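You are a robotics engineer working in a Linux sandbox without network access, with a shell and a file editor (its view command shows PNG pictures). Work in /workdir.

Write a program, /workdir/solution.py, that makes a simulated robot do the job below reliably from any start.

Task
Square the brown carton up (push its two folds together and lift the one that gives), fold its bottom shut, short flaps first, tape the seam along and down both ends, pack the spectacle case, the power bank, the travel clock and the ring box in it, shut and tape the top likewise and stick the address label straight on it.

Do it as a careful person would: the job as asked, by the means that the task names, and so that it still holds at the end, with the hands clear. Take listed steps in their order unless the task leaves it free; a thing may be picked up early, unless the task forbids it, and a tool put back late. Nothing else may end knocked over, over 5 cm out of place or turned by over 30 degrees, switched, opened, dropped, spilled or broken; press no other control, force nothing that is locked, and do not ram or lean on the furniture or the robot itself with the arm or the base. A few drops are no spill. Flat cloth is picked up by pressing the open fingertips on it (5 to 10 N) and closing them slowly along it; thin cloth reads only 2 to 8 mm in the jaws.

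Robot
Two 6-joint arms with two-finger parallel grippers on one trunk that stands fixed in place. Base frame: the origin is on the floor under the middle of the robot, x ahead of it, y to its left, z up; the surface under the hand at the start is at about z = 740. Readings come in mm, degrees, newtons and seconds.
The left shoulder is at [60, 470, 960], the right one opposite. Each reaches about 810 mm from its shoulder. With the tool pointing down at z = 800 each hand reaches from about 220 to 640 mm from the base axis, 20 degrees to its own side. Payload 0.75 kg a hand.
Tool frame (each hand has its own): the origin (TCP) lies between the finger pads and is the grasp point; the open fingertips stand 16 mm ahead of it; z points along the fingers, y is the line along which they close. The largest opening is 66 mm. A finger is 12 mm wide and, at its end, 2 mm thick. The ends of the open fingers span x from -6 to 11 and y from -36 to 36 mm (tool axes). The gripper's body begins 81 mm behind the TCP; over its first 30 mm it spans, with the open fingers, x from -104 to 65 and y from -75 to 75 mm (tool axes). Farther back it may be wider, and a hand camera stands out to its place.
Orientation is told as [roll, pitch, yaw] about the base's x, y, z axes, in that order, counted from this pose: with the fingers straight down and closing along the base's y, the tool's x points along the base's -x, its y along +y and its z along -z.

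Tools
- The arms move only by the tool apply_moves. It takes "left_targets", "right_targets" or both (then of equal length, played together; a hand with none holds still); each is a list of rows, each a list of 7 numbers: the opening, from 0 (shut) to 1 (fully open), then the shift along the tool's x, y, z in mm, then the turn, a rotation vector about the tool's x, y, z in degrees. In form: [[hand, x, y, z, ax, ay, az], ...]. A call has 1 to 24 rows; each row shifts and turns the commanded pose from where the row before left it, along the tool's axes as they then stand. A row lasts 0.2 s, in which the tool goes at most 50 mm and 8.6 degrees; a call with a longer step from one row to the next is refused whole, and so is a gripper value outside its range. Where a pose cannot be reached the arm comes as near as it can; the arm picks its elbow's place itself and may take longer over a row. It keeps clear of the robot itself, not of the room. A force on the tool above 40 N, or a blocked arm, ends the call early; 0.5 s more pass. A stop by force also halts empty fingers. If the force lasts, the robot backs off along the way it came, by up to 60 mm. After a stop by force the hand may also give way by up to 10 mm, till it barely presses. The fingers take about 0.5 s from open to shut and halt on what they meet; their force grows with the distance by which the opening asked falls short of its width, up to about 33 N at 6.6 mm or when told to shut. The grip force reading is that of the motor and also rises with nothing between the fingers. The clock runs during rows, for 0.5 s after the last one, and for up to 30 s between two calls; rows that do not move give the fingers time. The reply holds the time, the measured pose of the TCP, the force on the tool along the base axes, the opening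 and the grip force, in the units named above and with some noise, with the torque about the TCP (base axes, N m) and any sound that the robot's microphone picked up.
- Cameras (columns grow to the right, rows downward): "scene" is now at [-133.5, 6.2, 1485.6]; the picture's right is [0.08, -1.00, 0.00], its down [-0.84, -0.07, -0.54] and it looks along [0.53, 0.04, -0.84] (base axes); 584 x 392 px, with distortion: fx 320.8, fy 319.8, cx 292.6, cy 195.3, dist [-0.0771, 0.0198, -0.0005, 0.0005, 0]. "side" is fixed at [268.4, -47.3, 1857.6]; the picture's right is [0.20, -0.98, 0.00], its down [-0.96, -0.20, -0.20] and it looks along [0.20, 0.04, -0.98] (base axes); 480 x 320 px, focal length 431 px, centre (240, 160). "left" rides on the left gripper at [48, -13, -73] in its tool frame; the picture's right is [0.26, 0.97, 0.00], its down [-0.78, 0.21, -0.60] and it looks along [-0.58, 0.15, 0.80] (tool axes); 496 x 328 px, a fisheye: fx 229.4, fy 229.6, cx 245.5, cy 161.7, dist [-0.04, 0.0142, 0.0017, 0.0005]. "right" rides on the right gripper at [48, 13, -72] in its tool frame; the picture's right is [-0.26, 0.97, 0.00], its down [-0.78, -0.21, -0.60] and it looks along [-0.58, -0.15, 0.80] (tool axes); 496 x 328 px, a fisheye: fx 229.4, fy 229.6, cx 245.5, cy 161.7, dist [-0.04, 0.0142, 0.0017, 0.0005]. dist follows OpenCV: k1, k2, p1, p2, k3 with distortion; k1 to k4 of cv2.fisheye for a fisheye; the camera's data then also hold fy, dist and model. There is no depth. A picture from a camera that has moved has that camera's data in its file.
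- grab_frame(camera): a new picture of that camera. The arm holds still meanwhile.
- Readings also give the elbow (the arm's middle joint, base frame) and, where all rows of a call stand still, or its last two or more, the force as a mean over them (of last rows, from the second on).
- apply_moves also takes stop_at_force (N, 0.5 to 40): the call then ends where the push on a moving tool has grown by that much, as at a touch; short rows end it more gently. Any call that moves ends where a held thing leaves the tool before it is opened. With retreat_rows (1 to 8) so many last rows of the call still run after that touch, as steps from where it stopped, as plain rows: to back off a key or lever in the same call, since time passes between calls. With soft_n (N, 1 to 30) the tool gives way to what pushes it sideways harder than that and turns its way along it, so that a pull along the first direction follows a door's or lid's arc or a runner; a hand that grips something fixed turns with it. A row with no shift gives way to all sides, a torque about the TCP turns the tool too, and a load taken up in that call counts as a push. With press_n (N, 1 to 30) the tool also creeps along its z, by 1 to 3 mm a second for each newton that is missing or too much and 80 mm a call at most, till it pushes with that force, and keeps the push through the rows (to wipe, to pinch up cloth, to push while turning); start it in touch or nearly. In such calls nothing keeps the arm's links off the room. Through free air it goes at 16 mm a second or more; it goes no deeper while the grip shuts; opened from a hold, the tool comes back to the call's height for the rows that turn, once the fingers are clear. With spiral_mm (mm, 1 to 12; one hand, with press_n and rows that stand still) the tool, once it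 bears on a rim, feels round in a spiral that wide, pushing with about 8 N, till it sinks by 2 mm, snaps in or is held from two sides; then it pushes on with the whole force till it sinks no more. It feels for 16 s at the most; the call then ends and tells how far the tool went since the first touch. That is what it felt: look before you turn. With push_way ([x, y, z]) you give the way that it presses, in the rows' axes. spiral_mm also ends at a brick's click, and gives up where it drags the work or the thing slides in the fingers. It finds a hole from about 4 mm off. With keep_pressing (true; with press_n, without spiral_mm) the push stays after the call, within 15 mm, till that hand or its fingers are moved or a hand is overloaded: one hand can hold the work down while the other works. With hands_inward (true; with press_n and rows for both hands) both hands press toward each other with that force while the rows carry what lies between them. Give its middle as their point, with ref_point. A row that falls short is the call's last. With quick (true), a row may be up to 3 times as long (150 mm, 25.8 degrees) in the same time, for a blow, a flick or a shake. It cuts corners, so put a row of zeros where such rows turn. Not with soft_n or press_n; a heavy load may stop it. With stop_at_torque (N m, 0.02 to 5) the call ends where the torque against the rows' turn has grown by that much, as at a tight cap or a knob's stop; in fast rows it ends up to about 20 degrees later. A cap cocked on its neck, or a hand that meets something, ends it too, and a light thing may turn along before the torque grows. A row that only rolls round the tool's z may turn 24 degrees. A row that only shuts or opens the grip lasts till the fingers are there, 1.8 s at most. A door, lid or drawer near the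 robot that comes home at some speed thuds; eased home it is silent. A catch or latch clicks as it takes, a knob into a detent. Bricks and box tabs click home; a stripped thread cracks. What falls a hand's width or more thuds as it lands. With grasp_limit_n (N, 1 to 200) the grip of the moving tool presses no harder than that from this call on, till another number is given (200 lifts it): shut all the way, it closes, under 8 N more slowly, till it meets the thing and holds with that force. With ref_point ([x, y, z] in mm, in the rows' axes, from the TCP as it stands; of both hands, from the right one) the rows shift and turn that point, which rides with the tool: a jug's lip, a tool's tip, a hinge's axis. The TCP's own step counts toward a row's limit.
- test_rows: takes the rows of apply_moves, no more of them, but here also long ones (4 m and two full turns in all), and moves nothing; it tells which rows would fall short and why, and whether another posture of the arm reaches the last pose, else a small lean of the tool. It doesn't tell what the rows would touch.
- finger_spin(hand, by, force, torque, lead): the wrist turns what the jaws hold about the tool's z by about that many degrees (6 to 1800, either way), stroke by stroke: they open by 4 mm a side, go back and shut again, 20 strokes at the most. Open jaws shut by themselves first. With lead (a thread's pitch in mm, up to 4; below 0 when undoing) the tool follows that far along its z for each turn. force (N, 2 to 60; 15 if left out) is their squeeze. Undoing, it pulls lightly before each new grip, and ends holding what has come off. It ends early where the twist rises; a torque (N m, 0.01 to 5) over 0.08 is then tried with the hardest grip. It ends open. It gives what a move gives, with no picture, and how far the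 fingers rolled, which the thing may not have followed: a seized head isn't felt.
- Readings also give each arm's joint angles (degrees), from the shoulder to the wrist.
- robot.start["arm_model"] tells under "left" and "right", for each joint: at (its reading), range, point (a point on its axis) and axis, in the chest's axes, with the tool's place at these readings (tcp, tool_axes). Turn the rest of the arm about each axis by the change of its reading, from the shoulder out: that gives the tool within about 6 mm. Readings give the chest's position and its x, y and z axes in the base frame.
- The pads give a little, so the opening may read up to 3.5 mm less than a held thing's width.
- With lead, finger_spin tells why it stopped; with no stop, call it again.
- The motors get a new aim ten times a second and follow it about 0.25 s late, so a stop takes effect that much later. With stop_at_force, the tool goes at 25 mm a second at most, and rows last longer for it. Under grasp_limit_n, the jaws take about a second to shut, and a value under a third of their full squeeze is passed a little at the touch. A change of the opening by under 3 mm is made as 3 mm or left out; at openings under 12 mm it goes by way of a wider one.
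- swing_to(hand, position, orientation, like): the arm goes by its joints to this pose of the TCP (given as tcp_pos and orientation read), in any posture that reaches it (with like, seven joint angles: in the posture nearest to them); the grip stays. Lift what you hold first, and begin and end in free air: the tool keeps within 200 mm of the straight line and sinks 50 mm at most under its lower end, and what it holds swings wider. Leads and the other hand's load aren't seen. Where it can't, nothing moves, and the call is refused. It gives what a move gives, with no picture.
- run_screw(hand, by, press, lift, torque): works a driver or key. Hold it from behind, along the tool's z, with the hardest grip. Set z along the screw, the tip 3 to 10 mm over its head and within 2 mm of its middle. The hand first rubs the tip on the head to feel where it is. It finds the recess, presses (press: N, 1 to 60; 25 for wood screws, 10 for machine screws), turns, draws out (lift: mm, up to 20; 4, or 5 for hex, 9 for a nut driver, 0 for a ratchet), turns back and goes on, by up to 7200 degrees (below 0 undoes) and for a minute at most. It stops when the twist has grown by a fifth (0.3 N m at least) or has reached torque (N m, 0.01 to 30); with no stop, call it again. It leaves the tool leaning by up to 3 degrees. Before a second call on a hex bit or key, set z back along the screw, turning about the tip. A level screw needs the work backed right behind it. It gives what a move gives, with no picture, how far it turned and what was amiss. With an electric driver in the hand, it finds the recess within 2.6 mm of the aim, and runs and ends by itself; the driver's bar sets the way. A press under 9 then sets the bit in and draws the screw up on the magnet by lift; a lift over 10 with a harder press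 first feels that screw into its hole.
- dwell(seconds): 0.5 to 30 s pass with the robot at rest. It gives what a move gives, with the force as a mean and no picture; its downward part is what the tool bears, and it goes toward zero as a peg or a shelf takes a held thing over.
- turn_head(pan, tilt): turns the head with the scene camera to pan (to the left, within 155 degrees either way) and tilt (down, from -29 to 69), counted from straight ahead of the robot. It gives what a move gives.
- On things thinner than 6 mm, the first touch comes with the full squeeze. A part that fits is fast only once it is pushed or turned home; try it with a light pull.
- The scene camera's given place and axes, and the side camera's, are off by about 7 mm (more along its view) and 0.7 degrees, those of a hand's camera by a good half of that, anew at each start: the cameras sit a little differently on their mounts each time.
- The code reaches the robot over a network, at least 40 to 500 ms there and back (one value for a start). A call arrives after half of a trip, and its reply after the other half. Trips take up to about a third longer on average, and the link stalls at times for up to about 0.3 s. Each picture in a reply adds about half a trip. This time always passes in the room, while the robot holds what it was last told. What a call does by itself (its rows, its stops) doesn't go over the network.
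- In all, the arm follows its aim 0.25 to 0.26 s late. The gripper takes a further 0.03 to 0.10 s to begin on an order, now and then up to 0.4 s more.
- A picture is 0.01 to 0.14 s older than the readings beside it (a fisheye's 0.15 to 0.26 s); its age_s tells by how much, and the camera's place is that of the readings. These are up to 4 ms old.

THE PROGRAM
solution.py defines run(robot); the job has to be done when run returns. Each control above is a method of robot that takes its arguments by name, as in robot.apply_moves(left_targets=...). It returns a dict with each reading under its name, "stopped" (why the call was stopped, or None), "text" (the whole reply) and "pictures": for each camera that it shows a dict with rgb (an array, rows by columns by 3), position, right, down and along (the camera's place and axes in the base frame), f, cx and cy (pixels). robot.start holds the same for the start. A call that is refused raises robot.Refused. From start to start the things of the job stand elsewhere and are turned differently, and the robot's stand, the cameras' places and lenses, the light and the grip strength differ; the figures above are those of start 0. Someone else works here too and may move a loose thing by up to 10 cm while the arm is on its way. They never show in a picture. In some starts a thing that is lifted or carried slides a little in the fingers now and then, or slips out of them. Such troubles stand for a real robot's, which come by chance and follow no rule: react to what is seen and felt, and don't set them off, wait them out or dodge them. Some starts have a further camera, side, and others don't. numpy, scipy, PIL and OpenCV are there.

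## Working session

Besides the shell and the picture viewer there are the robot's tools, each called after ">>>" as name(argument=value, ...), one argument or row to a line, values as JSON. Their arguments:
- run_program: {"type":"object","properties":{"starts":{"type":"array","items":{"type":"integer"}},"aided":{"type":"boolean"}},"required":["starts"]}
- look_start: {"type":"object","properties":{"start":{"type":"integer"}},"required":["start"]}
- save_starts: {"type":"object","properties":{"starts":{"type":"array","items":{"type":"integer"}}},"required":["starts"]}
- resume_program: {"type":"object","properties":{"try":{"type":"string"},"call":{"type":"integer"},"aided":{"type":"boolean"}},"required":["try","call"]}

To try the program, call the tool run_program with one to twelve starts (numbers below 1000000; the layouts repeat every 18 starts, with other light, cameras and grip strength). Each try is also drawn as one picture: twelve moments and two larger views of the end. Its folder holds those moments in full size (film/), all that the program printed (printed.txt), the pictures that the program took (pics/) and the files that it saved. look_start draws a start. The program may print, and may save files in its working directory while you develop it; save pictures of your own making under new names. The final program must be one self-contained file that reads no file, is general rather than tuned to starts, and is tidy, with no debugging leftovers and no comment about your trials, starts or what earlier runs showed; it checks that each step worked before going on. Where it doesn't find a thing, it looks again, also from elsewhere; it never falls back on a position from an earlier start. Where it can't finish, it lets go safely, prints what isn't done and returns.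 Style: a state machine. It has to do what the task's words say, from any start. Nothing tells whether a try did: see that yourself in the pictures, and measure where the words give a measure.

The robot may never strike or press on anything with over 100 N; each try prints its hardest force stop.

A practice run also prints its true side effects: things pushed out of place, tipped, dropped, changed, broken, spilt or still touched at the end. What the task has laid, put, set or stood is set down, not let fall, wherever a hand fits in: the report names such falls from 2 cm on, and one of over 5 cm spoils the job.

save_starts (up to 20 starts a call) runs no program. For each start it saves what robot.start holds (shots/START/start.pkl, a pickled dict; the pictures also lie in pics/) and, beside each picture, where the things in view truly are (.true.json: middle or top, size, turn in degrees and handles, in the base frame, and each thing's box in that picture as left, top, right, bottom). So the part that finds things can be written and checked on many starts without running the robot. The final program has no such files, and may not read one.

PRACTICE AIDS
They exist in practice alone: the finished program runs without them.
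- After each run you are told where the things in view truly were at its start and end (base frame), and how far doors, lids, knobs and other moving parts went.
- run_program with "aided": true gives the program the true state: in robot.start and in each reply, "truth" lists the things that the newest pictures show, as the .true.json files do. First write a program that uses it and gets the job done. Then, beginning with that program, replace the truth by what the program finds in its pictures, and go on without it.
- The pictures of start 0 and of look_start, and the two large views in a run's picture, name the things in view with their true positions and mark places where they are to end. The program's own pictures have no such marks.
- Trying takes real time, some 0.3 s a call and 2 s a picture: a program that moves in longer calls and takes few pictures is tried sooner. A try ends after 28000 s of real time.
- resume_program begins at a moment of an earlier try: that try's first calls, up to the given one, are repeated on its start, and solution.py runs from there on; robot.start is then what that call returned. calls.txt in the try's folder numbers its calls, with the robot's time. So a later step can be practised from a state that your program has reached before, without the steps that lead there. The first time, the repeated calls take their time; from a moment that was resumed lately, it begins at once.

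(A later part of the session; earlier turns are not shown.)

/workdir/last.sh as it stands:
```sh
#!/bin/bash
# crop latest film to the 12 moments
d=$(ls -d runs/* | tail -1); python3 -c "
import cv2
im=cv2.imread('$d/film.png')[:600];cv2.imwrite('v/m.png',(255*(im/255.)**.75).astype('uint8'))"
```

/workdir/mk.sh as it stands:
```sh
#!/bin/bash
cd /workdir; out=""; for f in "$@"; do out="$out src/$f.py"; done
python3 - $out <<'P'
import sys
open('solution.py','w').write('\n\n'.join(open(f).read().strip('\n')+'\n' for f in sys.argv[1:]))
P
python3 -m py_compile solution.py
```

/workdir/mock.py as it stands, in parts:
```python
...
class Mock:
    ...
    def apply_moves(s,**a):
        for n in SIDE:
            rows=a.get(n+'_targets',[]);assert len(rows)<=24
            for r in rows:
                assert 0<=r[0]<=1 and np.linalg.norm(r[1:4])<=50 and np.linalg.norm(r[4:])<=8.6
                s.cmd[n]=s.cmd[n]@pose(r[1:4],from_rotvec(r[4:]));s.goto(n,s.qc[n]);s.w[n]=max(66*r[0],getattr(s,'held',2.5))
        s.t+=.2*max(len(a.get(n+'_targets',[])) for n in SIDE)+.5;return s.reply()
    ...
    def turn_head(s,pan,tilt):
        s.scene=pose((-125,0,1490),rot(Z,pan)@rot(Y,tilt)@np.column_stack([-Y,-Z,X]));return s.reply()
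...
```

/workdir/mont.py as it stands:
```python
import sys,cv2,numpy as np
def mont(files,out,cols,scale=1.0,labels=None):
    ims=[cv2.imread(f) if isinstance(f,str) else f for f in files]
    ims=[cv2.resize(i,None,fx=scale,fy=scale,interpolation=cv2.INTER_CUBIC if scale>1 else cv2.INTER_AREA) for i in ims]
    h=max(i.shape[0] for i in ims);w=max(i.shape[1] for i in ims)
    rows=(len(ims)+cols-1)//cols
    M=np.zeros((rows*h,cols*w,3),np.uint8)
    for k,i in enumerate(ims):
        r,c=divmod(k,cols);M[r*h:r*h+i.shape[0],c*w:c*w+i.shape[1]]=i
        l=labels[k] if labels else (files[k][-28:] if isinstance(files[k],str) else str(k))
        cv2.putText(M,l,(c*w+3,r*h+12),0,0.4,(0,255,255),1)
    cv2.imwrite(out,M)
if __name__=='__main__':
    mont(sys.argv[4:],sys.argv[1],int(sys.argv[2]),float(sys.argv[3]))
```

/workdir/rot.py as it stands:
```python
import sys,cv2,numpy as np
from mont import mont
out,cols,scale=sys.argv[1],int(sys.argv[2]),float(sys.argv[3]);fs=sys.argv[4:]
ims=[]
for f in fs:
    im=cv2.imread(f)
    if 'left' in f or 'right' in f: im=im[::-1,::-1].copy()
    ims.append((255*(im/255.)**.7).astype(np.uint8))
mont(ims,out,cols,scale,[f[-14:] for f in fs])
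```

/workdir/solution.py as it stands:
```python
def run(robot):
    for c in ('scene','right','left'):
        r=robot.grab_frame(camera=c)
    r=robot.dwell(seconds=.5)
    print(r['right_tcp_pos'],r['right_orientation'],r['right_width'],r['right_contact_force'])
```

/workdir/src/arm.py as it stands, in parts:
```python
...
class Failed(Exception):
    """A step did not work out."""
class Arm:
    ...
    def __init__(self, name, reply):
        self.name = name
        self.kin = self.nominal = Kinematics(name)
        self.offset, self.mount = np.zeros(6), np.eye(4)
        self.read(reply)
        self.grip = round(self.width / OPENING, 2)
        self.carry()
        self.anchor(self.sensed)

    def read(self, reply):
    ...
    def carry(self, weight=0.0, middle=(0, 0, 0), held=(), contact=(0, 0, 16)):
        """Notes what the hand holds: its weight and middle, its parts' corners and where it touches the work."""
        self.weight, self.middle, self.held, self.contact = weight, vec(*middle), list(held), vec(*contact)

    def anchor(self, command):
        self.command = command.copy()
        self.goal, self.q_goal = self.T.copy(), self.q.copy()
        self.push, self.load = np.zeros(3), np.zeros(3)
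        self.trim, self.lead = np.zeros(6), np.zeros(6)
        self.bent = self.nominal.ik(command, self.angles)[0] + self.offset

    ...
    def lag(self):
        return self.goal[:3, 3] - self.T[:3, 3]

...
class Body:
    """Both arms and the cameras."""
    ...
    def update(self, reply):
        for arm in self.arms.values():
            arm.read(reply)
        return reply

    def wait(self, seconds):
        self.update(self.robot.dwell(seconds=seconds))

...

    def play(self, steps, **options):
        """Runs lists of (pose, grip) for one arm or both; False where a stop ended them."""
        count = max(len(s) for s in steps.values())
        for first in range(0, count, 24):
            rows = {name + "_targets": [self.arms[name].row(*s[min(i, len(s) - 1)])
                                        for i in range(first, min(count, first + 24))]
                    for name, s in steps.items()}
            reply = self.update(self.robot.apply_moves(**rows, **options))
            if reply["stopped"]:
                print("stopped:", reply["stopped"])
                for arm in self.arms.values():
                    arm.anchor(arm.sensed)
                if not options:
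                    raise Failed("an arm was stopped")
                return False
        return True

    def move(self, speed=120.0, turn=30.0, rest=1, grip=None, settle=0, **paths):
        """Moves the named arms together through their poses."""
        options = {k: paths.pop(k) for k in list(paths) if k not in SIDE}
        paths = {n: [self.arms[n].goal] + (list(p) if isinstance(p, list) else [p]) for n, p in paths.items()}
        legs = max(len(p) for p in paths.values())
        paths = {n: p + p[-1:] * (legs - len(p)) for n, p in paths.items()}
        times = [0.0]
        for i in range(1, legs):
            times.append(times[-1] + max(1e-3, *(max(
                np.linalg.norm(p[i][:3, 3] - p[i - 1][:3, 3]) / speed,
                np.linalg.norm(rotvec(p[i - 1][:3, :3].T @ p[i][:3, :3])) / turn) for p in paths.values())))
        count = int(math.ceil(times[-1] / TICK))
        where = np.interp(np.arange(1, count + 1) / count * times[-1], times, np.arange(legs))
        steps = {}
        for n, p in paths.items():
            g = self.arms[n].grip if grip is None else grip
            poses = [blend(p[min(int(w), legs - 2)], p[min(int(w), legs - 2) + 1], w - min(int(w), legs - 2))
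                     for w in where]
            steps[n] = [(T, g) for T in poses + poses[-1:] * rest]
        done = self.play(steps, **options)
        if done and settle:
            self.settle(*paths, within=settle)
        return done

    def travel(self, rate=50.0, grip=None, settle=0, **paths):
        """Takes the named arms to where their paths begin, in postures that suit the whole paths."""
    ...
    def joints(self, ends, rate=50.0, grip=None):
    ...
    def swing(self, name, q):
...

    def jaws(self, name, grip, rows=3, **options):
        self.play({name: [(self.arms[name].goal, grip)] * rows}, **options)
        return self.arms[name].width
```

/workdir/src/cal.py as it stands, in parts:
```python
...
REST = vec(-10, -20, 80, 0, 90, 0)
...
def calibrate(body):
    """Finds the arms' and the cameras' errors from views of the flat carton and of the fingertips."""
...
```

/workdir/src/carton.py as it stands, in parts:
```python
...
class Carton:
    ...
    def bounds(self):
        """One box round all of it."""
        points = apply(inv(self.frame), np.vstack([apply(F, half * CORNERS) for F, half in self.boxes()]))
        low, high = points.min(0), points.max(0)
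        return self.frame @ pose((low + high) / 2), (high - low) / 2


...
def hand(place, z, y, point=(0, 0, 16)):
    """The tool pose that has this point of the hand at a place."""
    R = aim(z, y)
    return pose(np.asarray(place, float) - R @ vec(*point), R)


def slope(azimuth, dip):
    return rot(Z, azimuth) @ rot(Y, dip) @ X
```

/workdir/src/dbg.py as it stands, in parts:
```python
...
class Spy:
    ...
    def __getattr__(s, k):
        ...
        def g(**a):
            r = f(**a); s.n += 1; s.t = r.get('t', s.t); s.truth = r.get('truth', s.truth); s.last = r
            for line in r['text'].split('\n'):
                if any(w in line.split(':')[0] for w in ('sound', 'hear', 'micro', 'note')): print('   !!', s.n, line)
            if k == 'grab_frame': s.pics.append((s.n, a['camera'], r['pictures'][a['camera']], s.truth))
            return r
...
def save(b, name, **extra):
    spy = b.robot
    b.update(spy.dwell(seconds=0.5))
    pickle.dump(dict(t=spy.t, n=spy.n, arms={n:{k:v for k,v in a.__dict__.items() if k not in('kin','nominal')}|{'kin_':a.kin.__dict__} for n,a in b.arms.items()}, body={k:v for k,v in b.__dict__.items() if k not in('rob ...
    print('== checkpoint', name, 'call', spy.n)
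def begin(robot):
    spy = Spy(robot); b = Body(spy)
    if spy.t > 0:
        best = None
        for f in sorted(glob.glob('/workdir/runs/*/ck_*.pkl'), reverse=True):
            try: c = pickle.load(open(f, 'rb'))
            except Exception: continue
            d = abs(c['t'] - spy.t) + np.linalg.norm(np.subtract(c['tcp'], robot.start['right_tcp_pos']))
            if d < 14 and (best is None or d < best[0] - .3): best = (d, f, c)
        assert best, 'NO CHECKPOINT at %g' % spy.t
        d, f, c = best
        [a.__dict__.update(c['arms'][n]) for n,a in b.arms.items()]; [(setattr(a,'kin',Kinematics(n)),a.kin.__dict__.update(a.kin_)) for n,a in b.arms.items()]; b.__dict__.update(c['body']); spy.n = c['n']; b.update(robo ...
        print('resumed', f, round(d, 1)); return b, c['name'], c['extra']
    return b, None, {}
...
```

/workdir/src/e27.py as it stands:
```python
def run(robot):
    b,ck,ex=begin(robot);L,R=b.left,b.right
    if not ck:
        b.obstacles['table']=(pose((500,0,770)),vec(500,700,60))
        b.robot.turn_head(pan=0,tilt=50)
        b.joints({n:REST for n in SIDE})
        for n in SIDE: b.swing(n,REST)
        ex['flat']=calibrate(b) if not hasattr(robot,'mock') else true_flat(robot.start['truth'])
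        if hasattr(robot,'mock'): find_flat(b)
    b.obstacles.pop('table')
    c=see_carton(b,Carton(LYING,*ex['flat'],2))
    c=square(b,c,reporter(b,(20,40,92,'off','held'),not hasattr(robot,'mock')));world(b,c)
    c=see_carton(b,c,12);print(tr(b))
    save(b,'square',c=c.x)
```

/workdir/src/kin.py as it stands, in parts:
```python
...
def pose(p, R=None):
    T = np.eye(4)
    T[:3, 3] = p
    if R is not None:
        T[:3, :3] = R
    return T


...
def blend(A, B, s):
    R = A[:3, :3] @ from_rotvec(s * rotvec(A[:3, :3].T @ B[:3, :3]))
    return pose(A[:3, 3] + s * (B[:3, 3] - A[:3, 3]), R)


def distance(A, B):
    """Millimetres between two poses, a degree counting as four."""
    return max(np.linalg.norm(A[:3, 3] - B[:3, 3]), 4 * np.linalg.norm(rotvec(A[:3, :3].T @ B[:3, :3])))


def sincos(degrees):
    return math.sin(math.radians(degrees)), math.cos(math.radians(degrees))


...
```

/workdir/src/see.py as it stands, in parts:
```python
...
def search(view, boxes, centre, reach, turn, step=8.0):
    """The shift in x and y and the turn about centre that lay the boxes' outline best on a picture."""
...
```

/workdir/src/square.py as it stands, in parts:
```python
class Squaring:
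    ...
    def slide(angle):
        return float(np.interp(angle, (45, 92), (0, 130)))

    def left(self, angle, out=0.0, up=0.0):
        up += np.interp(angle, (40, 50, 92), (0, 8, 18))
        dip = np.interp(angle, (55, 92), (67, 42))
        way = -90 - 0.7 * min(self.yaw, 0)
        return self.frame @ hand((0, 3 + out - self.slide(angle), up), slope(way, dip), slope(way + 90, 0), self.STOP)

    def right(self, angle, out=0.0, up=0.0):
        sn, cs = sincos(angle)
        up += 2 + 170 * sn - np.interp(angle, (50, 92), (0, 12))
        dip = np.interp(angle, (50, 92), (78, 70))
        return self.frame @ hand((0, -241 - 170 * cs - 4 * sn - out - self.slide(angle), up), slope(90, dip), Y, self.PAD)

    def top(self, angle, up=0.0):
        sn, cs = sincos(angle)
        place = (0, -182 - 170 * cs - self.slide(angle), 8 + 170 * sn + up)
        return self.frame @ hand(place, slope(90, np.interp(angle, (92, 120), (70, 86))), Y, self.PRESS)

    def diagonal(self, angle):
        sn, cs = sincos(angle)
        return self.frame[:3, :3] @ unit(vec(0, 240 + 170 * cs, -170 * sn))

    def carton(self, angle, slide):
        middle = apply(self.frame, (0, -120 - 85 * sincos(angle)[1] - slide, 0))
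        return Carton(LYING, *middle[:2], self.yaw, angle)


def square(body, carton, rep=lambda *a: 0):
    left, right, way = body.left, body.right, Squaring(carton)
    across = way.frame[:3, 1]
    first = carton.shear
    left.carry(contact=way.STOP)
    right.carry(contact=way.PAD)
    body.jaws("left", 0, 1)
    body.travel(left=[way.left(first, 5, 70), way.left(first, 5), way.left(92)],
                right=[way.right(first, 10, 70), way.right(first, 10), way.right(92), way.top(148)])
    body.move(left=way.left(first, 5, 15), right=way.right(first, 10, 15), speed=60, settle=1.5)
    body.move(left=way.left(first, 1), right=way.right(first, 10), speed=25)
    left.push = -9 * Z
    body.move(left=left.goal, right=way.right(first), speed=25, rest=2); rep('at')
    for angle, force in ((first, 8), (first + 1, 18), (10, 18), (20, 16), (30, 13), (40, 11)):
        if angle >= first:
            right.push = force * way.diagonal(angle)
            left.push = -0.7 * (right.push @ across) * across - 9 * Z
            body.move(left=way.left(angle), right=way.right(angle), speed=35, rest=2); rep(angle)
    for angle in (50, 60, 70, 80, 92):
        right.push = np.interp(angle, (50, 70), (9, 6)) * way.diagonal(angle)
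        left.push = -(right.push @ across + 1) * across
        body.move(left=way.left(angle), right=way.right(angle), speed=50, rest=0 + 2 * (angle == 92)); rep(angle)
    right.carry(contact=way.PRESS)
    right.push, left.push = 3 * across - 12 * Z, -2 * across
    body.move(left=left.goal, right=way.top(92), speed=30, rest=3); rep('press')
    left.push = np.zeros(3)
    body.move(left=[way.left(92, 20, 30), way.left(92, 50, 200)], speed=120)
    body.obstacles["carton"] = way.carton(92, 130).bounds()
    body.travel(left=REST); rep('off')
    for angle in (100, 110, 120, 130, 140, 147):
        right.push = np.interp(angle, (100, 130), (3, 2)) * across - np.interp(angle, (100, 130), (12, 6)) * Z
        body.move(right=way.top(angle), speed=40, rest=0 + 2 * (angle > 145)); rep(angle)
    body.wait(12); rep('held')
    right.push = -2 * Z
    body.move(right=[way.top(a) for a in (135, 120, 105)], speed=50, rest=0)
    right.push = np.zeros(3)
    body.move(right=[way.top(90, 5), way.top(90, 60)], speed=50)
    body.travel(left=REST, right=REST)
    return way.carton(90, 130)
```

View /workdir/v/m.png

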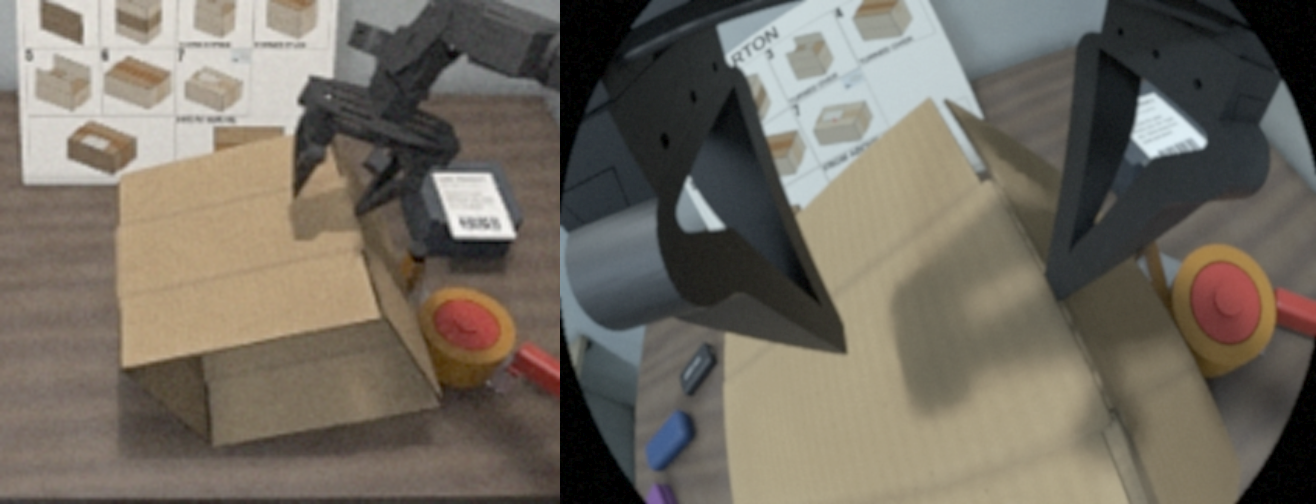

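```bash
cd /workdir
python3 - <<'E'
s=open('src/square.py').read()
a=s.index("    def top(self");b=s.index("    def diagonal")
s=s[:a]+'''    def top(self, angle, up=0.0, dip=101):
        sn, cs = sincos(angle)
        place = (0, -182 - 170 * cs - self.slide(angle), 8 + 170 * sn + up)
        return self.frame @ hand(place, slope(90, dip), Y, self.PRESS)

'''+s[b:]
a=s.index("    right.carry(contact=way.PRESS)")
s=s[:a]+'''    right.carry(contact=way.PRESS)
    right.push, left.push = 4 * across - 14 * Z, -3 * across
    body.move(left=left.goal, right=way.top(92, dip=72), speed=30, rest=3); rep('press')
    body.move(right=[way.top(92, dip=dip) for dip in (80, 90, 101)], turn=25); rep('tilt')
    left.push = np.zeros(3)
    body.move(left=[way.left(92, 20, 30), way.left(92, 50, 200)], speed=120)
    body.obstacles["carton"] = way.carton(92, 130).bounds()
    body.travel(left=REST); rep('off')
    for angle in (100, 110, 120, 130, 140, 146):
        right.push = np.interp(angle, (100, 130), (14, 8)) * (0.3 * across - Z)
        body.move(right=way.top(angle), speed=40, rest=0 + 2 * (angle > 145)); rep(angle)
    body.bear(20, right=-Z); rep('borne')
    body.wait(12); rep('held')
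    right.push = -4 * Z
    body.move(right=[way.top(a) for a in (135, 120, 105)], speed=50, rest=0); rep(105)
    right.push = np.zeros(3)
    body.move(right=[way.top(92, 3), way.top(92, 60)], speed=40); rep('free')
    body.travel(left=REST, right=REST)
    return way.carton(90, 130)
'''
open('src/square.py','w').write(s)
s=open('src/arm.py').read()
s=s.replace('''    def jaws(self''','''    def bear(self, most, **ways):
        """Pushes the harder along these ways, up to a force, the more the hands fall short of their poses."""
        for _ in range(4):
            short = {n: self.arms[n].lag() @ way for n, way in ways.items()}
            if max(short.values()) < 2:
                return
            for n, way in ways.items():
                self.arms[n].push = self.arms[n].push + way * np.clip(0.7 * short[n], 0, most - self.arms[n].push @ way)
            self.move(rest=3, **{n: self.arms[n].goal for n in ways})

    def jaws(self''')
open('src/arm.py','w').write(s)
E
sed -i "s/(20,40,92,'off','held')/(92,'tilt','off',120,146,'held','free')/" src/e27.py
./mk.sh kin cam see arm cal carton square dbg e27; for s in 2 12; do echo "s$s"; python3 mock.py $s | grep -v '^#\|==\|see\|^ *[0-9]\|^(' ; done 2>&1 | tail
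```

```text
s2
mock done t=82 calls=47
s12
mock done t=83 calls=47
```

>>> resume_program(
  try="057_start16",
  call=51,
  aided=true,
)

```text
start 16: the program crashed; ended at 145 s after 6 calls; force stops 1, the hardest at 44 N; side effects: none; picture: runs/060_start16/film.png
truly, at the start (base frame, mm): brown carton middle [358.0, 44.0, 742.0], turned -73.0 degrees; spectacle case middle [378.0, 264.0, 757.0], turned -9.0 degrees; brown carton inside top [316.0, 31.0, 828.0], turned -73.0 degrees; power bank middle [550.0, 306.0, 751.0], turned -95.0 degrees; travel clock middle [504.0, 435.0, 753.0], turned 115.0 degrees; ring box middle [411.0, 352.0, 757.0], turned -120.0 degrees; address label middle [659.0, -383.0, 815.0], turned -85.0 degrees; brown carton front bottom flap middle [268.0, 17.0, 742.0], turned to 0.0 degrees (shut 90.0, open 0.0); brown carton left bottom flap middle [262.0, 52.0, 749.0], turned to 0.0 degrees (shut 90.0, open 0.0); brown carton left wall middle [348.0, 78.0, 749.0], turned to 2.0 degrees (shut 90.0, open 0.0); brown carton back bottom flap middle [317.0, -146.0, 752.0], turned to 0.0 degrees (shut 90.0, open 0.0); brown carton back wall middle [407.0, -119.0, 752.0], turned to 178.0 degrees (shut 90.0, open 0.0); brown carton left top flap middle [434.0, 104.0, 749.0], turned to 0.0 degrees (shut 90.0, open 0.0); brown carton front top flap middle [448.0, 71.0, 742.0], turned to 0.0 degrees (shut 90.0, open 0.0); brown carton back top flap middle [497.0, -92.0, 752.0], turned to 0.0 degrees (shut 90.0, open 0.0)
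truly, at the end (base frame, mm): brown carton middle [358.0, 44.0, 742.0], turned -73.0 degrees; spectacle case middle [378.0, 264.0, 757.0], turned -9.0 degrees; brown carton inside top [316.0, 31.0, 828.0], turned -73.0 degrees; power bank middle [550.0, 306.0, 751.0], turned -95.0 degrees; travel clock middle [504.0, 435.0, 753.0], turned 115.0 degrees; ring box middle [411.0, 352.0, 757.0], turned -120.0 degrees; address label middle [659.0, -383.0, 815.0], turned -85.0 degrees; brown carton left wall middle [348.0, 78.0, 749.0], turned to 2.0 degrees (shut 90.0, open 0.0); brown carton back wall middle [407.0, -119.0, 752.0], turned to 178.0 degrees (shut 90.0, open 0.0); brown carton left bottom flap middle [262.0, 52.0, 749.0], turned to 0.0 degrees (shut 90.0, open 0.0); brown carton left top flap middle [434.0, 104.0, 749.0], turned to 0.0 degrees (shut 90.0, open 0.0); brown carton back top flap middle [497.0, -92.0, 752.0], turned to 0.0 degrees (shut 90.0, open 0.0); brown carton back bottom flap middle [317.0, -146.0, 752.0], turned to 0.0 degrees (shut 90.0, open 0.0); brown carton front bottom flap middle [268.0, 17.0, 742.0], turned to 0.0 degrees (shut 90.0, open 0.0); brown carton front top flap middle [448.0, 71.0, 742.0], turned to 0.0 degrees (shut 90.0, open 0.0); red tape gun middle [438.0, -425.0, 769.0], turned 58.0 degrees
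truly, parts that move: brown carton front bottom flap turns from 90 (shut) to 0 (open) degrees: 0 at the start, 0 to 0 on the way, 0 at the end; brown carton left bottom flap turns from 90 (shut) to 0 (open) degrees: 0 at the start, 0 to 0 on the way, 0 at the end; brown carton left wall turns from 90 (shut) to 0 (open) degrees: 2 at the start, 2 to 2 on the way, 2 at the end; brown carton back bottom flap turns from 90 (shut) to 0 (open) degrees: 0 at the start, 0 to 0 on the way, 0 at the end; brown carton back wall turns from 90 (shut) to 0 (open) degrees: 178 at the start, 178 to 178 on the way, 178 at the end; brown carton left top flap turns from 90 (shut) to 0 (open) degrees: 0 at the start, 0 to 0 on the way, 0 at the end; brown carton front top flap turns from 90 (shut) to 0 (open) degrees: 0 at the start, 0 to 0 on the way, 0 at the end; brown carton back top flap turns from 90 (shut) to 0 (open) degrees: 0 at the start, 0 to 0 on the way, 0 at the end
resumed /workdir/runs/057_start16/ck_cal_51.pkl 0.2
   see lying [384.2 -40.2  16.1   2.2   0.1   0.4  -0.1   0. ] share 0.90 n99 [0.6 0.4 0.2 0.4]
stopped: stopped in row 5 (left hand): the force on the tool passed its limit at 44 N (the readings are from after the stop); the commanded pose is now the measured one
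Traceback (most recent call last):
  File "solution.py", line 1060, in run
    c=square(b,c,reporter(b,(92,'tilt','off',120,146,'held','free'),not hasattr(robot,'mock')));world(b,c)
  File "solution.py", line 917, in square
    body.move(left=way.left(first, 1), right=way.right(first, 10), speed=25)
    ~~~~~~~~~^^^^^^^^^^^^^^^^^^^^^^^^^^^^^^^^^^^^^^^^^^^^^^^^^^^^^^^^^^^^^^^
  File "solution.py", line 585, in move
    done = self.play(steps, **options)
  File "solution.py", line 562, in play
    raise Failed("an arm was stopped")
<run_path>.Failed: an arm was stopped
```

```bash
cd /workdir; tail -7 runs/060_start16/calls.txt; python3 rot.py v/m.png 2 1 runs/060_start16/film/1[01]*.png; grep -c . runs/060_start16/printed.txt
```

```text
51 130.2 s dwell
52 130.6 s grab_frame
53 132.5 s apply_moves
54 138.3 s apply_moves
55 140.2 s apply_moves
56 142.4 s apply_moves
57 144.5 s apply_moves
18
```

View /workdir/v/m.png

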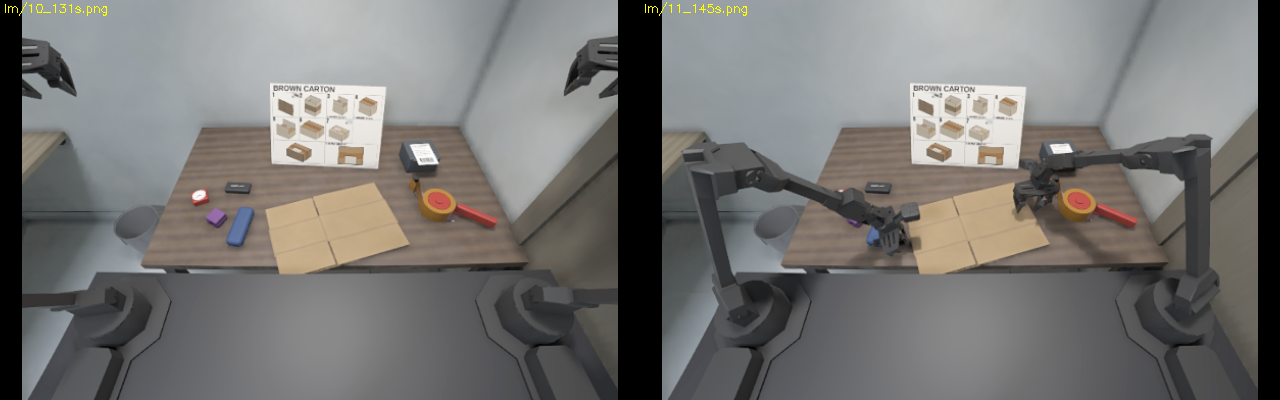

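```bash
cd /workdir; python3 - <<'E'
s=open('src/dbg.py').read()
s=s.replace("""            if k == 'grab_frame': s.pics""","""            s.log.append((s.n, k, a, {x: v for x, v in r.items() if x not in ('pictures', 'truth')})); pickle.dump(s.log[-1], open('log.pkl', 'ab'))
            if k == 'grab_frame': s.pics""")
open('src/dbg.py','w').write(s)
E
cat > lg.py <<'E'
import pickle,sys,glob,numpy as np
def load(run):
    f=open(glob.glob('/workdir/runs/%s*/log.pkl'%run)[0],'rb');out=[]
    while True:
        try: out.append(pickle.load(f))
        except EOFError: return out
if __name__=='__main__':
    np.set_printoptions(precision=1,suppress=True,linewidth=200)
    for n,k,a,r in load(sys.argv[1]):
        if int(sys.argv[2])<=n<=int(sys.argv[3]) and k!='grab_frame':
            print(n,k,*[(h[0],len(a.get(h+'_targets',[])),r[h+'_tcp_pos'],r[h+'_contact_force'],r[h+'_width'],r[h+'_joint angles'] if sys.argv[5:] else '') for h in('left','right') if h[0] in sys.argv[4]],r['stopped'] or '')
E
./mk.sh kin cam see arm cal carton square dbg e27
```

```text
(no output)
```

>>> resume_program(
  try="057_start16",
  call=51,
)

```text
start 16: the program crashed; ended at 145 s after 6 calls; force stops 1, the hardest at 43 N; side effects: none; picture: runs/061_start16/film.png
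truly, at the start (base frame, mm): brown carton middle [358.0, 44.0, 742.0], turned -73.0 degrees; spectacle case middle [378.0, 264.0, 757.0], turned -9.0 degrees; brown carton inside top [316.0, 31.0, 828.0], turned -73.0 degrees; power bank middle [550.0, 306.0, 751.0], turned -95.0 degrees; travel clock middle [504.0, 435.0, 753.0], turned 115.0 degrees; ring box middle [411.0, 352.0, 757.0], turned -120.0 degrees; address label middle [659.0, -383.0, 815.0], turned -85.0 degrees; brown carton front bottom flap middle [268.0, 17.0, 742.0], turned to 0.0 degrees (shut 90.0, open 0.0); brown carton left bottom flap middle [262.0, 52.0, 749.0], turned to 0.0 degrees (shut 90.0, open 0.0); brown carton left wall middle [348.0, 78.0, 749.0], turned to 2.0 degrees (shut 90.0, open 0.0); brown carton back bottom flap middle [317.0, -146.0, 752.0], turned to 0.0 degrees (shut 90.0, open 0.0); brown carton back wall middle [407.0, -119.0, 752.0], turned to 178.0 degrees (shut 90.0, open 0.0); brown carton left top flap middle [434.0, 104.0, 749.0], turned to 0.0 degrees (shut 90.0, open 0.0); brown carton front top flap middle [448.0, 71.0, 742.0], turned to 0.0 degrees (shut 90.0, open 0.0); brown carton back top flap middle [497.0, -92.0, 752.0], turned to 0.0 degrees (shut 90.0, open 0.0)
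truly, at the end (base frame, mm): spectacle case middle [378.0, 264.0, 757.0], turned -9.0 degrees; brown carton inside top [316.0, 31.0, 828.0], turned -73.0 degrees; power bank middle [550.0, 306.0, 751.0], turned -95.0 degrees; travel clock middle [504.0, 435.0, 753.0], turned 115.0 degrees; ring box middle [411.0, 352.0, 757.0], turned -120.0 degrees; address label middle [659.0, -383.0, 815.0], turned -85.0 degrees; brown carton left wall middle [348.0, 78.0, 749.0], turned to 2.0 degrees (shut 90.0, open 0.0); brown carton back wall middle [407.0, -119.0, 752.0], turned to 178.0 degrees (shut 90.0, open 0.0); brown carton left top flap middle [434.0, 104.0, 749.0], turned to 0.0 degrees (shut 90.0, open 0.0); brown carton left bottom flap middle [262.0, 52.0, 749.0], turned to 0.0 degrees (shut 90.0, open 0.0); brown carton back top flap middle [497.0, -92.0, 752.0], turned to 0.0 degrees (shut 90.0, open 0.0); brown carton back bottom flap middle [317.0, -146.0, 752.0], turned to 0.0 degrees (shut 90.0, open 0.0); brown carton front top flap middle [448.0, 71.0, 742.0], turned to 0.0 degrees (shut 90.0, open 0.0); brown carton front bottom flap middle [268.0, 17.0, 742.0], turned to 0.0 degrees (shut 90.0, open 0.0); red tape gun middle [438.0, -425.0, 769.0], turned 58.0 degrees; label feeder middle [685.0, -381.0, 777.0], turned -85.0 degrees
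truly, parts that move: brown carton front bottom flap turns from 90 (shut) to 0 (open) degrees: 0 at the start, 0 to 0 on the way, 0 at the end; brown carton left bottom flap turns from 90 (shut) to 0 (open) degrees: 0 at the start, 0 to 0 on the way, 0 at the end; brown carton left wall turns from 90 (shut) to 0 (open) degrees: 2 at the start, 2 to 2 on the way, 2 at the end; brown carton back bottom flap turns from 90 (shut) to 0 (open) degrees: 0 at the start, 0 to 0 on the way, 0 at the end; brown carton back wall turns from 90 (shut) to 0 (open) degrees: 178 at the start, 178 to 178 on the way, 178 at the end; brown carton left top flap turns from 90 (shut) to 0 (open) degrees: 0 at the start, 0 to 0 on the way, 0 at the end; brown carton front top flap turns from 90 (shut) to 0 (open) degrees: 0 at the start, 0 to 0 on the way, 0 at the end; brown carton back top flap turns from 90 (shut) to 0 (open) degrees: 0 at the start, 0 to 0 on the way, 0 at the end
resumed /workdir/runs/057_start16/ck_cal_51.pkl 0.2
   see lying [384.3 -40.2  16.1   2.2   0.    0.4  -0.1   0. ] share 0.91 n99 [0.6 0.4 0.2 0.4]
stopped: stopped in row 5 (left hand): the force on the tool passed its limit at 43 N (the readings are from after the stop); the commanded pose is now the measured one
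Traceback (most recent call last):
  File "solution.py", line 1061, in run
    c=square(b,c,reporter(b,(92,'tilt','off',120,146,'held','free'),not hasattr(robot,'mock')));world(b,c)
  File "solution.py", line 917, in square
    body.move(left=way.left(first, 1), right=way.right(first, 10), speed=25)
    ~~~~~~~~~^^^^^^^^^^^^^^^^^^^^^^^^^^^^^^^^^^^^^^^^^^^^^^^^^^^^^^^^^^^^^^^
  File "solution.py", line 585, in move
    done = self.play(steps, **options)
  File "solution.py", line 562, in play
    raise Failed("an arm was stopped")
<run_path>.Failed: an arm was stopped
```

```bash
cd /workdir; python3 lg.py 061 53 60 l j; python3 - <<'E'
from lg import *
np.set_printoptions(precision=1,suppress=True,linewidth=200)
L=load('061');print(np.array(L[-1][2]['left_targets']));print(L[-1][3]['text'][:900])
E
```

```text
53 apply_moves ('l', 1, [367.1, 525.6, 1241.4], [2.0, 0.8, 4.1], 0.0, [-10.1, -20.4, 0.0, 80.0, -0.2, 89.8, 0.1]) 
54 apply_moves ('l', 24, [360.1, 190.5, 867.9], [0.9, -1.1, 5.2], 0.0, [35.7, 10.4, 0.0, 120.4, 29.1, 32.4, -50.9]) 
55 apply_moves ('l', 5, [320.7, 179.2, 823.2], [1.6, -2.0, 5.1], 0.0, [41.3, 14.2, 0.0, 125.5, 33.3, 25.2, -57.8]) 
56 apply_moves ('l', 6, [319.5, 178.2, 768.4], [1.3, 0.1, 4.7], 0.0, [41.5, 23.5, 0.0, 126.2, 50.1, 17.7, -75.5]) 
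57 apply_moves ('l', 5, [320.9, 174.5, 760.2], [-1.6, 1.4, 0.1], 0.0, [41.6, 25.3, 0.0, 125.8, 56.2, 16.8, -81.8]) stopped in row 5 (left hand): the force on the tool passed its limit at 43 N (the readings are from after the stop); the commanded pose is now the measured one
[[ 0.  -3.8  2.1  3.3 -0.2 -0.5  0.1]
 [ 0.   0.5  0.1  3.9  0.  -0.  -0. ]
 [ 0.   0.5  0.1  3.9  0.  -0.  -0. ]
 [ 0.   0.5  0.1  3.9  0.  -0.  -0. ]
 [ 0.   0.   0.   0.   0.   0.   0. ]]
t: 144.4
left_tcp_pos: [320.9, 174.5, 760.2]
left_orientation: [-3.4, -23.5, -69.9]
left_contact_force: [-1.6, 1.4, 0.1]
left_ft_torque: [0.0, 0.04, 0.05]
left_width: 0.0
left_grip_force: 0.1
left_joint angles: [41.6, 25.3, 0.0, 125.8, 56.2, 16.8, -81.8]
left_elbow: [196.1, 348.9, 1206.0]
right_tcp_pos: [438.5, -214.3, 774.9]
right_orientation: [13.4, -0.2, 14.7]
right_contact_force: [-5.2, -2.7, -0.9]
right_ft_torque: [0.14, -0.3, -0.08]
right_width: 65.9
right_grip_force: 0.1
right_joint angles: [28.4, 35.1, 0.0, 97.3, 18.2, 45.7, 1.1]
right_elbow: [254.0, -365.1, 1170.9]
left joints allow a turn about the tool's z of: [90.0, -260.0]
right joints allow a turn about the tool's z of: [170.0, -170.0]
chest position: [-0.1, -0.1, 959.9]
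chest axes: [[1.0, -0.0001, 0.0001], [0.0001, 1.0, 0.0], [-0.0001, 0.0, 1.0]]
head pan, tilt: [0.1, 50.0]
stops so far: 1, the hardest at 43 N
stopped in r
```

```bash
cd /workdir
python3 - <<'E'
s=open('src/arm.py').read()
a=s.index("    def play(self");b=s.index("    def move(self")
s=s[:a]+'''    def play(self, steps, knocks=1, **options):
        """Runs lists of (pose, grip) for one arm or both; False where a stop that was asked for ended them."""
        count = max(len(s) for s in steps.values())
        steps = {name: s + s[-1:] * (count - len(s)) for name, s in steps.items()}
        for first in range(0, count, 24):
            rows = {name + "_targets": [self.arms[name].row(*step) for step in s[first:first + 24]]
                    for name, s in steps.items()}
            reply = self.update(self.robot.apply_moves(**rows, **options))
            if not reply["stopped"]:
                continue
            print("stopped:", reply["stopped"][:110])
            row = re.search(r"row (\\d+)", reply["stopped"])
            done = min(first + (int(row.group(1)) if row else 1), count) - 1
            rest = {name: steps[name][done:] if name in steps else [(arm.goal, arm.grip)]
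                    for name, arm in self.arms.items()}
            for arm in self.arms.values():
                arm.anchor(arm.sensed)
            if "stop_at_force" in options:
                return False
            return self.resume(rest, knocks)
        return True

    def resume(self, steps, knocks):
        """Goes on gently after a knock that has left the hands close to their way."""
        for name, rest in steps.items():
            arm, (goal, grip) = self.arms[name], rest[0]
            goal = arm.kin.fk(goal) if goal.ndim == 1 else goal
            if not knocks or distance(arm.T, goal) > 30:
                self.left.push = self.right.push = np.zeros(3)
                raise Failed("an arm was stopped")
            steps[name] = [(blend(arm.T, goal, s), grip) for s in np.linspace(0, 1, 12)] + rest
        return self.play(steps, knocks - 1)

'''+s[b:]
s=s.replace('''        self.carry()
        self.anchor(self.sensed)''','''        self.push = np.zeros(3)
        self.carry()
        self.anchor(self.sensed)''')
s=s.replace('''        self.push, self.load = np.zeros(3), np.zeros(3)
        self.trim, self.lead = np.zeros(6), np.zeros(6)''','''        self.load, self.trim, self.lead = np.zeros(3), np.zeros(6), np.zeros(6)''')
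open('src/arm.py','w').write(s)
s=open('src/square.py').read()
s=s.replace('''    body.move(left=way.left(first, 5, 15), right=way.right(first, 10, 15), speed=60, settle=1.5)
    body.move(left=way.left(first, 1), right=way.right(first, 10), speed=25)
''','''    body.move(left=way.left(first, 3, 10), right=way.right(first, 10, 10), speed=60, settle=1.5)
    body.move(left=way.left(first, 3), right=way.right(first, 10), speed=7)
''')
s=s.replace("way.left(first, 5","way.left(first, 3").replace("(0, 3 + out - self.slide","(0, 4 + out - self.slide").replace("way.left(first, 3","way.left(first, 0")
open('src/square.py','w').write(s)
E
./mk.sh kin cam see arm cal carton square dbg e27; python3 mock.py 16 | tail -1
```

```text
mock done t=84 calls=47
```

>>> resume_program(
  try="057_start16",
  call=51,
  aided=true,
)

```text
start 16: the program crashed; ended at 233 s after 46 calls; force stops 1, the hardest at 46 N; side effects: none; picture: runs/062_start16/film.png
truly, at the start (base frame, mm): brown carton middle [358.0, 44.0, 742.0], turned -73.0 degrees; spectacle case middle [378.0, 264.0, 757.0], turned -9.0 degrees; brown carton inside top [316.0, 31.0, 828.0], turned -73.0 degrees; power bank middle [550.0, 306.0, 751.0], turned -95.0 degrees; travel clock middle [504.0, 435.0, 753.0], turned 115.0 degrees; ring box middle [411.0, 352.0, 757.0], turned -120.0 degrees; address label middle [659.0, -383.0, 815.0], turned -85.0 degrees; brown carton front bottom flap middle [268.0, 17.0, 742.0], turned to 0.0 degrees (shut 90.0, open 0.0); brown carton left bottom flap middle [262.0, 52.0, 749.0], turned to 0.0 degrees (shut 90.0, open 0.0); brown carton left wall middle [348.0, 78.0, 749.0], turned to 2.0 degrees (shut 90.0, open 0.0); brown carton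 back bottom flap middle [317.0, -146.0, 752.0], turned to 0.0 degrees (shut 90.0, open 0.0); brown carton back wall middle [407.0, -119.0, 752.0], turned to 178.0 degrees (shut 90.0, open 0.0); brown carton left top flap middle [434.0, 104.0, 749.0], turned to 0.0 degrees (shut 90.0, open 0.0); brown carton front top flap middle [448.0, 71.0, 742.0], turned to 0.0 degrees (shut 90.0, open 0.0); brown carton back top flap middle [497.0, -92.0, 752.0], turned to 0.0 degrees (shut 90.0, open 0.0)
truly, at the end (base frame, mm): spectacle case middle [378.0, 264.0, 757.0], turned -9.0 degrees; brown carton inside top [316.0, 29.0, 828.0], turned -73.0 degrees; power bank middle [550.0, 306.0, 751.0], turned -95.0 degrees; travel clock middle [504.0, 435.0, 753.0], turned 115.0 degrees; ring box middle [411.0, 352.0, 757.0], turned -120.0 degrees; address label middle [659.0, -383.0, 815.0], turned -85.0 degrees
truly, parts that move: brown carton front bottom flap turns from 90 (shut) to 0 (open) degrees: 0 at the start, 0 to 0 on the way, 0 at the end; brown carton left bottom flap turns from 90 (shut) to 0 (open) degrees: 0 at the start, 0 to 0 on the way, 0 at the end; brown carton left wall turns from 90 (shut) to 0 (open) degrees: 2 at the start, 2 to 2 on the way, 2 at the end; brown carton back bottom flap turns from 90 (shut) to 0 (open) degrees: 0 at the start, 0 to 0 on the way, 0 at the end; brown carton back wall turns from 90 (shut) to 0 (open) degrees: 178 at the start, 178 to 178 on the way, 178 at the end; brown carton left top flap turns from 90 (shut) to 0 (open) degrees: 0 at the start, 0 to 0 on the way, 0 at the end; brown carton front top flap turns from 90 (shut) to 0 (open) degrees: 0 at the start, 0 to 0 on the way, 0 at the end; brown carton back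 top flap turns from 90 (shut) to 0 (open) degrees: 0 at the start, 0 to 0 on the way, 0 at the end
resumed /workdir/runs/057_start16/ck_cal_51.pkl 0.2
   see lying [384.3 -40.2  16.1   2.2   0.    0.4  -0.1   0. ] share 0.91 n99 [0.6 0.4 0.2 0.4]
stopped: stopped in row 2 (left hand): the force on the tool passed its limit at 46 N (the readings are from after the 
#73 92 [ -1   9 -12] F[-5  6  6] [ 2 -5 -8] F[13  9  1] 2 2 None
#76 tilt [-3  5 -9] F[0 0 3] [ 6 -4 -2] F[-12 -12  -4] 2 2 None
#80 off [ 5 -5 -2] F[ 1  0 -6] [ 5 -5 -3] F[-5 -5 -1] 2 2 None
#84 120 [ 6 -5 -4] F[ 2  1 -1] [ 5 -2 -4] F[-11 -16  -3] 2 2 None
#88 146 [ 7 -5 -5] F[3 1 1] [ 3 -2 -5] F[-12 -19  -1] 2 2 None
#92 held [ 8 -5 -6] F[2 0 1] [ 5 -2  2] F[1 1 3] 2 2 None
#95 free [ 8 -5 -6] F[2 2 2] [ 1  2 -8] F[-2 -1 -7] 2 2 None
   see lying [399.9 -83.6  17.1 117.2   0.    0.    0.   -0.2] share 0.39 n45 [0.9 1.  0.4 0.5]
Traceback (most recent call last):
  File "solution.py", line 1078, in run
    c=see_carton(b,c,12);print(tr(b))
  File "solution.py", line 868, in see_carton
    raise Failed("the carton is not where it should be")
<run_path>.Failed: the carton is not where it should be
```

```bash
cd /workdir; python3 lg.py 062 56 72 lr | cut -c1-190; python3 - <<'E'
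from lg import *
np.set_printoptions(precision=1,suppress=True,linewidth=200)
for l in load('062'):
    if l[3].get('stopped'): print(np.array(l[2]['left_targets']))
E
./last.sh
```

```text
56 apply_moves ('l', 7, [318.5, 174.1, 762.4], [-2.0, 2.2, 5.3], 0.0, '') ('r', 7, [438.6, -213.9, 784.2], [3.3, 1.6, 4.7], 65.9, '') 
57 apply_moves ('l', 2, [322.8, 173.1, 763.2], [-3.4, 2.6, 4.6], 0.0, '') ('r', 0, [438.3, -214.1, 783.8], [2.2, 1.6, 3.8], 65.9, '') 
58 apply_moves ('l', 2, [320.6, 173.8, 762.4], [-2.3, 1.9, -0.1], 0.0, '') ('r', 0, [437.7, -214.1, 783.3], [2.4, 1.4, 3.6], 65.9, '') 
59 apply_moves ('l', 9, [321.1, 171.7, 760.1], [-15.8, 20.6, 29.4], 0.0, '') ('r', 9, [437.9, -214.4, 773.7], [0.3, -0.1, 4.3], 65.9, '') 
60 apply_moves ('l', 4, [320.2, 171.9, 760.4], [-2.5, 2.1, 0.3], 0.0, '') ('r', 4, [438.0, -212.3, 773.2], [2.2, 1.7, -0.6], 65.9, '') stopped in row 2 (left hand): the force on the tool pas
61 apply_moves ('l', 15, [323.7, 171.2, 760.4], [-7.7, 11.6, 17.8], 0.2, '') ('r', 15, [440.8, -203.9, 783.0], [-3.3, -2.8, -3.6], 65.9, '') 
62 apply_moves ('l', 3, [323.4, 167.7, 761.2], [-3.3, 3.2, 4.0], 0.0, '') ('r', 3, [433.5, -191.6, 784.2], [-4.3, -2.0, -4.9], 65.9, '') 
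63 apply_moves ('l', 3, [324.7, 162.5, 763.4], [-3.3, 1.8, -1.0], 0.0, '') ('r', 3, [423.6, -175.5, 788.4], [0.1, -0.3, -5.2], 65.9, '') 
64 apply_moves ('l', 5, [325.1, 162.0, 763.9], [-1.8, 1.9, -0.4], 0.0, '') ('r', 5, [421.8, -174.8, 807.7], [-1.0, -1.8, -6.7], 65.9, '') 
65 apply_moves ('l', 7, [325.3, 163.5, 763.2], [3.3, -3.1, -1.9], 0.0, '') ('r', 7, [418.7, -171.5, 834.4], [-1.7, -1.7, -6.6], 65.9, '') 
66 apply_moves ('l', 7, [325.2, 165.8, 762.5], [0.5, -2.0, 1.5], 0.0, '') ('r', 7, [416.9, -165.2, 861.0], [-1.4, -0.8, -6.4], 65.9, '') 
67 apply_moves ('l', 7, [323.9, 166.9, 761.1], [-0.4, -0.4, 2.8], 0.0, '') ('r', 7, [412.5, -153.4, 884.4], [-0.8, -1.7, -7.5], 65.9, '') 
68 apply_moves ('l', 3, [329.2, 151.4, 772.2], [-0.7, 0.9, -5.8], 0.0, '') ('r', 3, [412.8, -150.0, 904.8], [-0.4, -1.9, -7.0], 65.9, '') 
69 apply_moves ('l', 3, [335.9, 126.6, 772.5], [-4.7, 6.0, 5.7], 0.0, '') ('r', 3, [417.5, -158.8, 919.7], [-0.6, -1.1, -7.2], 65.9, '') 
70 apply_moves ('l', 3, [344.2, 100.3, 775.4], [-5.5, 6.2, 5.3], 0.0, '') ('r', 3, [420.4, -161.2, 931.7], [2.2, 2.3, -5.8], 65.9, '') 
71 apply_moves ('l', 3, [353.4, 73.5, 778.0], [-5.7, 5.9, 5.2], 0.0, '') ('r', 3, [420.8, -162.0, 937.8], [12.8, 9.4, -1.7], 65.9, '') 
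72 apply_moves ('l', 6, [364.0, 42.2, 781.6], [-5.1, 6.1, 6.4], 0.0, '') ('r', 6, [421.0, -161.1, 938.8], [12.9, 8.5, -0.2], 65.9, '') 
[[ 0.   6.4 -3.2  1.4  0.5  0.8  0.1]
 [ 0.   1.4 -0.9  0.8  0.2  0.2  0. ]
 [ 0.   0.   0.   0.   0.  -0.   0. ]
 [ 0.   0.   0.   0.   0.  -0.   0. ]]
```

View /workdir/v/m.png

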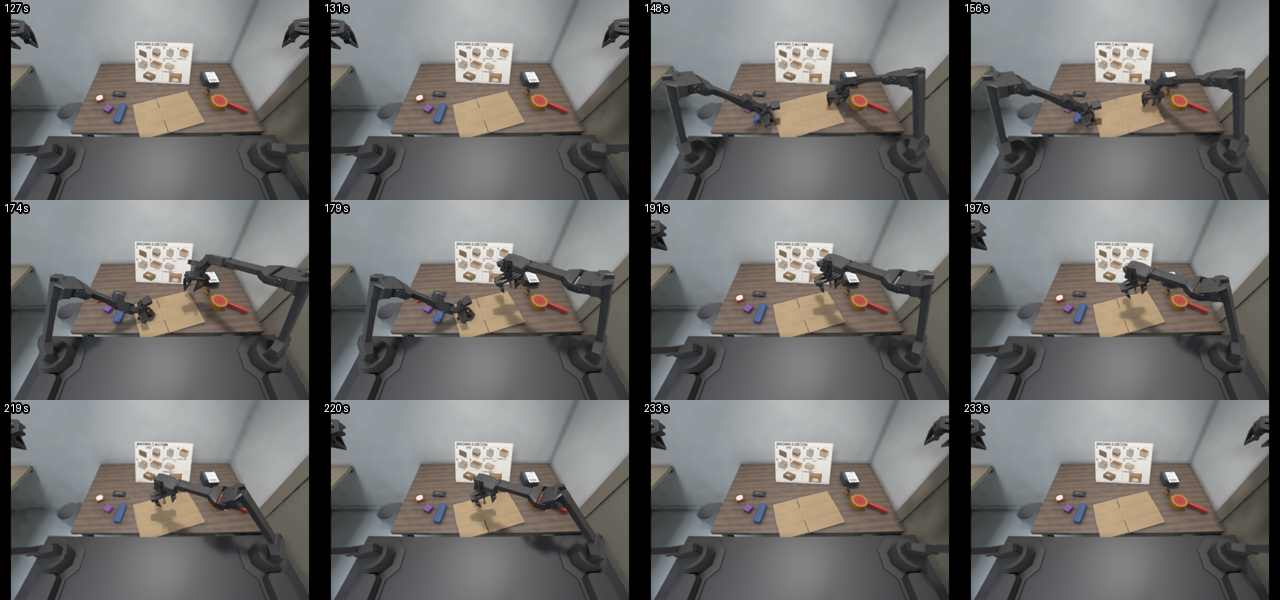

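```bash
cd /workdir; python3 - <<'E'
s=open('src/dbg.py').read()
s=s.replace("s.log.append((s.n, k, a, {x: v for x, v in r.items() if x not in ('pictures', 'truth')}))","s.log.append((s.n, k, a, {x: v for x, v in r.items() if x not in ('pictures', 'truth')} | {n: dict(command=m.command, goal=m.q_goal - m.offset, lead=m.lead, load=m.load, trim=m.trim.copy()) for n, m in s.b.arms.items()}))")
s=s.replace("spy = Spy(robot); b = Body(spy)","spy = Spy(robot); b = spy.b = Body(spy)")
open('src/dbg.py','w').write(s)
E
cat > src/e28.py <<'E'
def run(robot):
    b,ck,ex=begin(robot);L,R=b.left,b.right
    b.obstacles['table']=(pose((500,0,770)),vec(500,700,60))
    b.robot.turn_head(pan=0,tilt=50)
    b.joints({n:REST for n in SIDE})
    for n in SIDE: b.swing(n,REST)
    x=calibrate(b);b.obstacles.pop('table')
    P=lambda s,x,y,z:hand((x,s*y,z),slope(-s*60,75),slope(90-s*60,0))
    b.travel(left=P(1,350,200,900),right=P(-1,350,200,900))
    for p in((350,200,830),(350,200,850),(400,150,850),(480,150,850),(480,150,830),(480,150,900),(440,190,900),(440,230,1000),(300,230,980),(330,150,960)):
        b.move(left=P(1,*p),right=P(-1,*p),speed=50);b.wait(3 if p[2]!=900 else 20)
    b.travel(left=REST,right=REST)
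    save(b,'cal',flat=x)
E
sed -i "s/^    print('cal'.*/    print('cal', round(fit.share, 2), np.median(np.abs(fit.errors)).round(2))/" src/cal.py
./mk.sh kin cam see arm cal carton square dbg e28; python3 mock.py 16 | tail -1
```

```text
mock done t=195 calls=73
```

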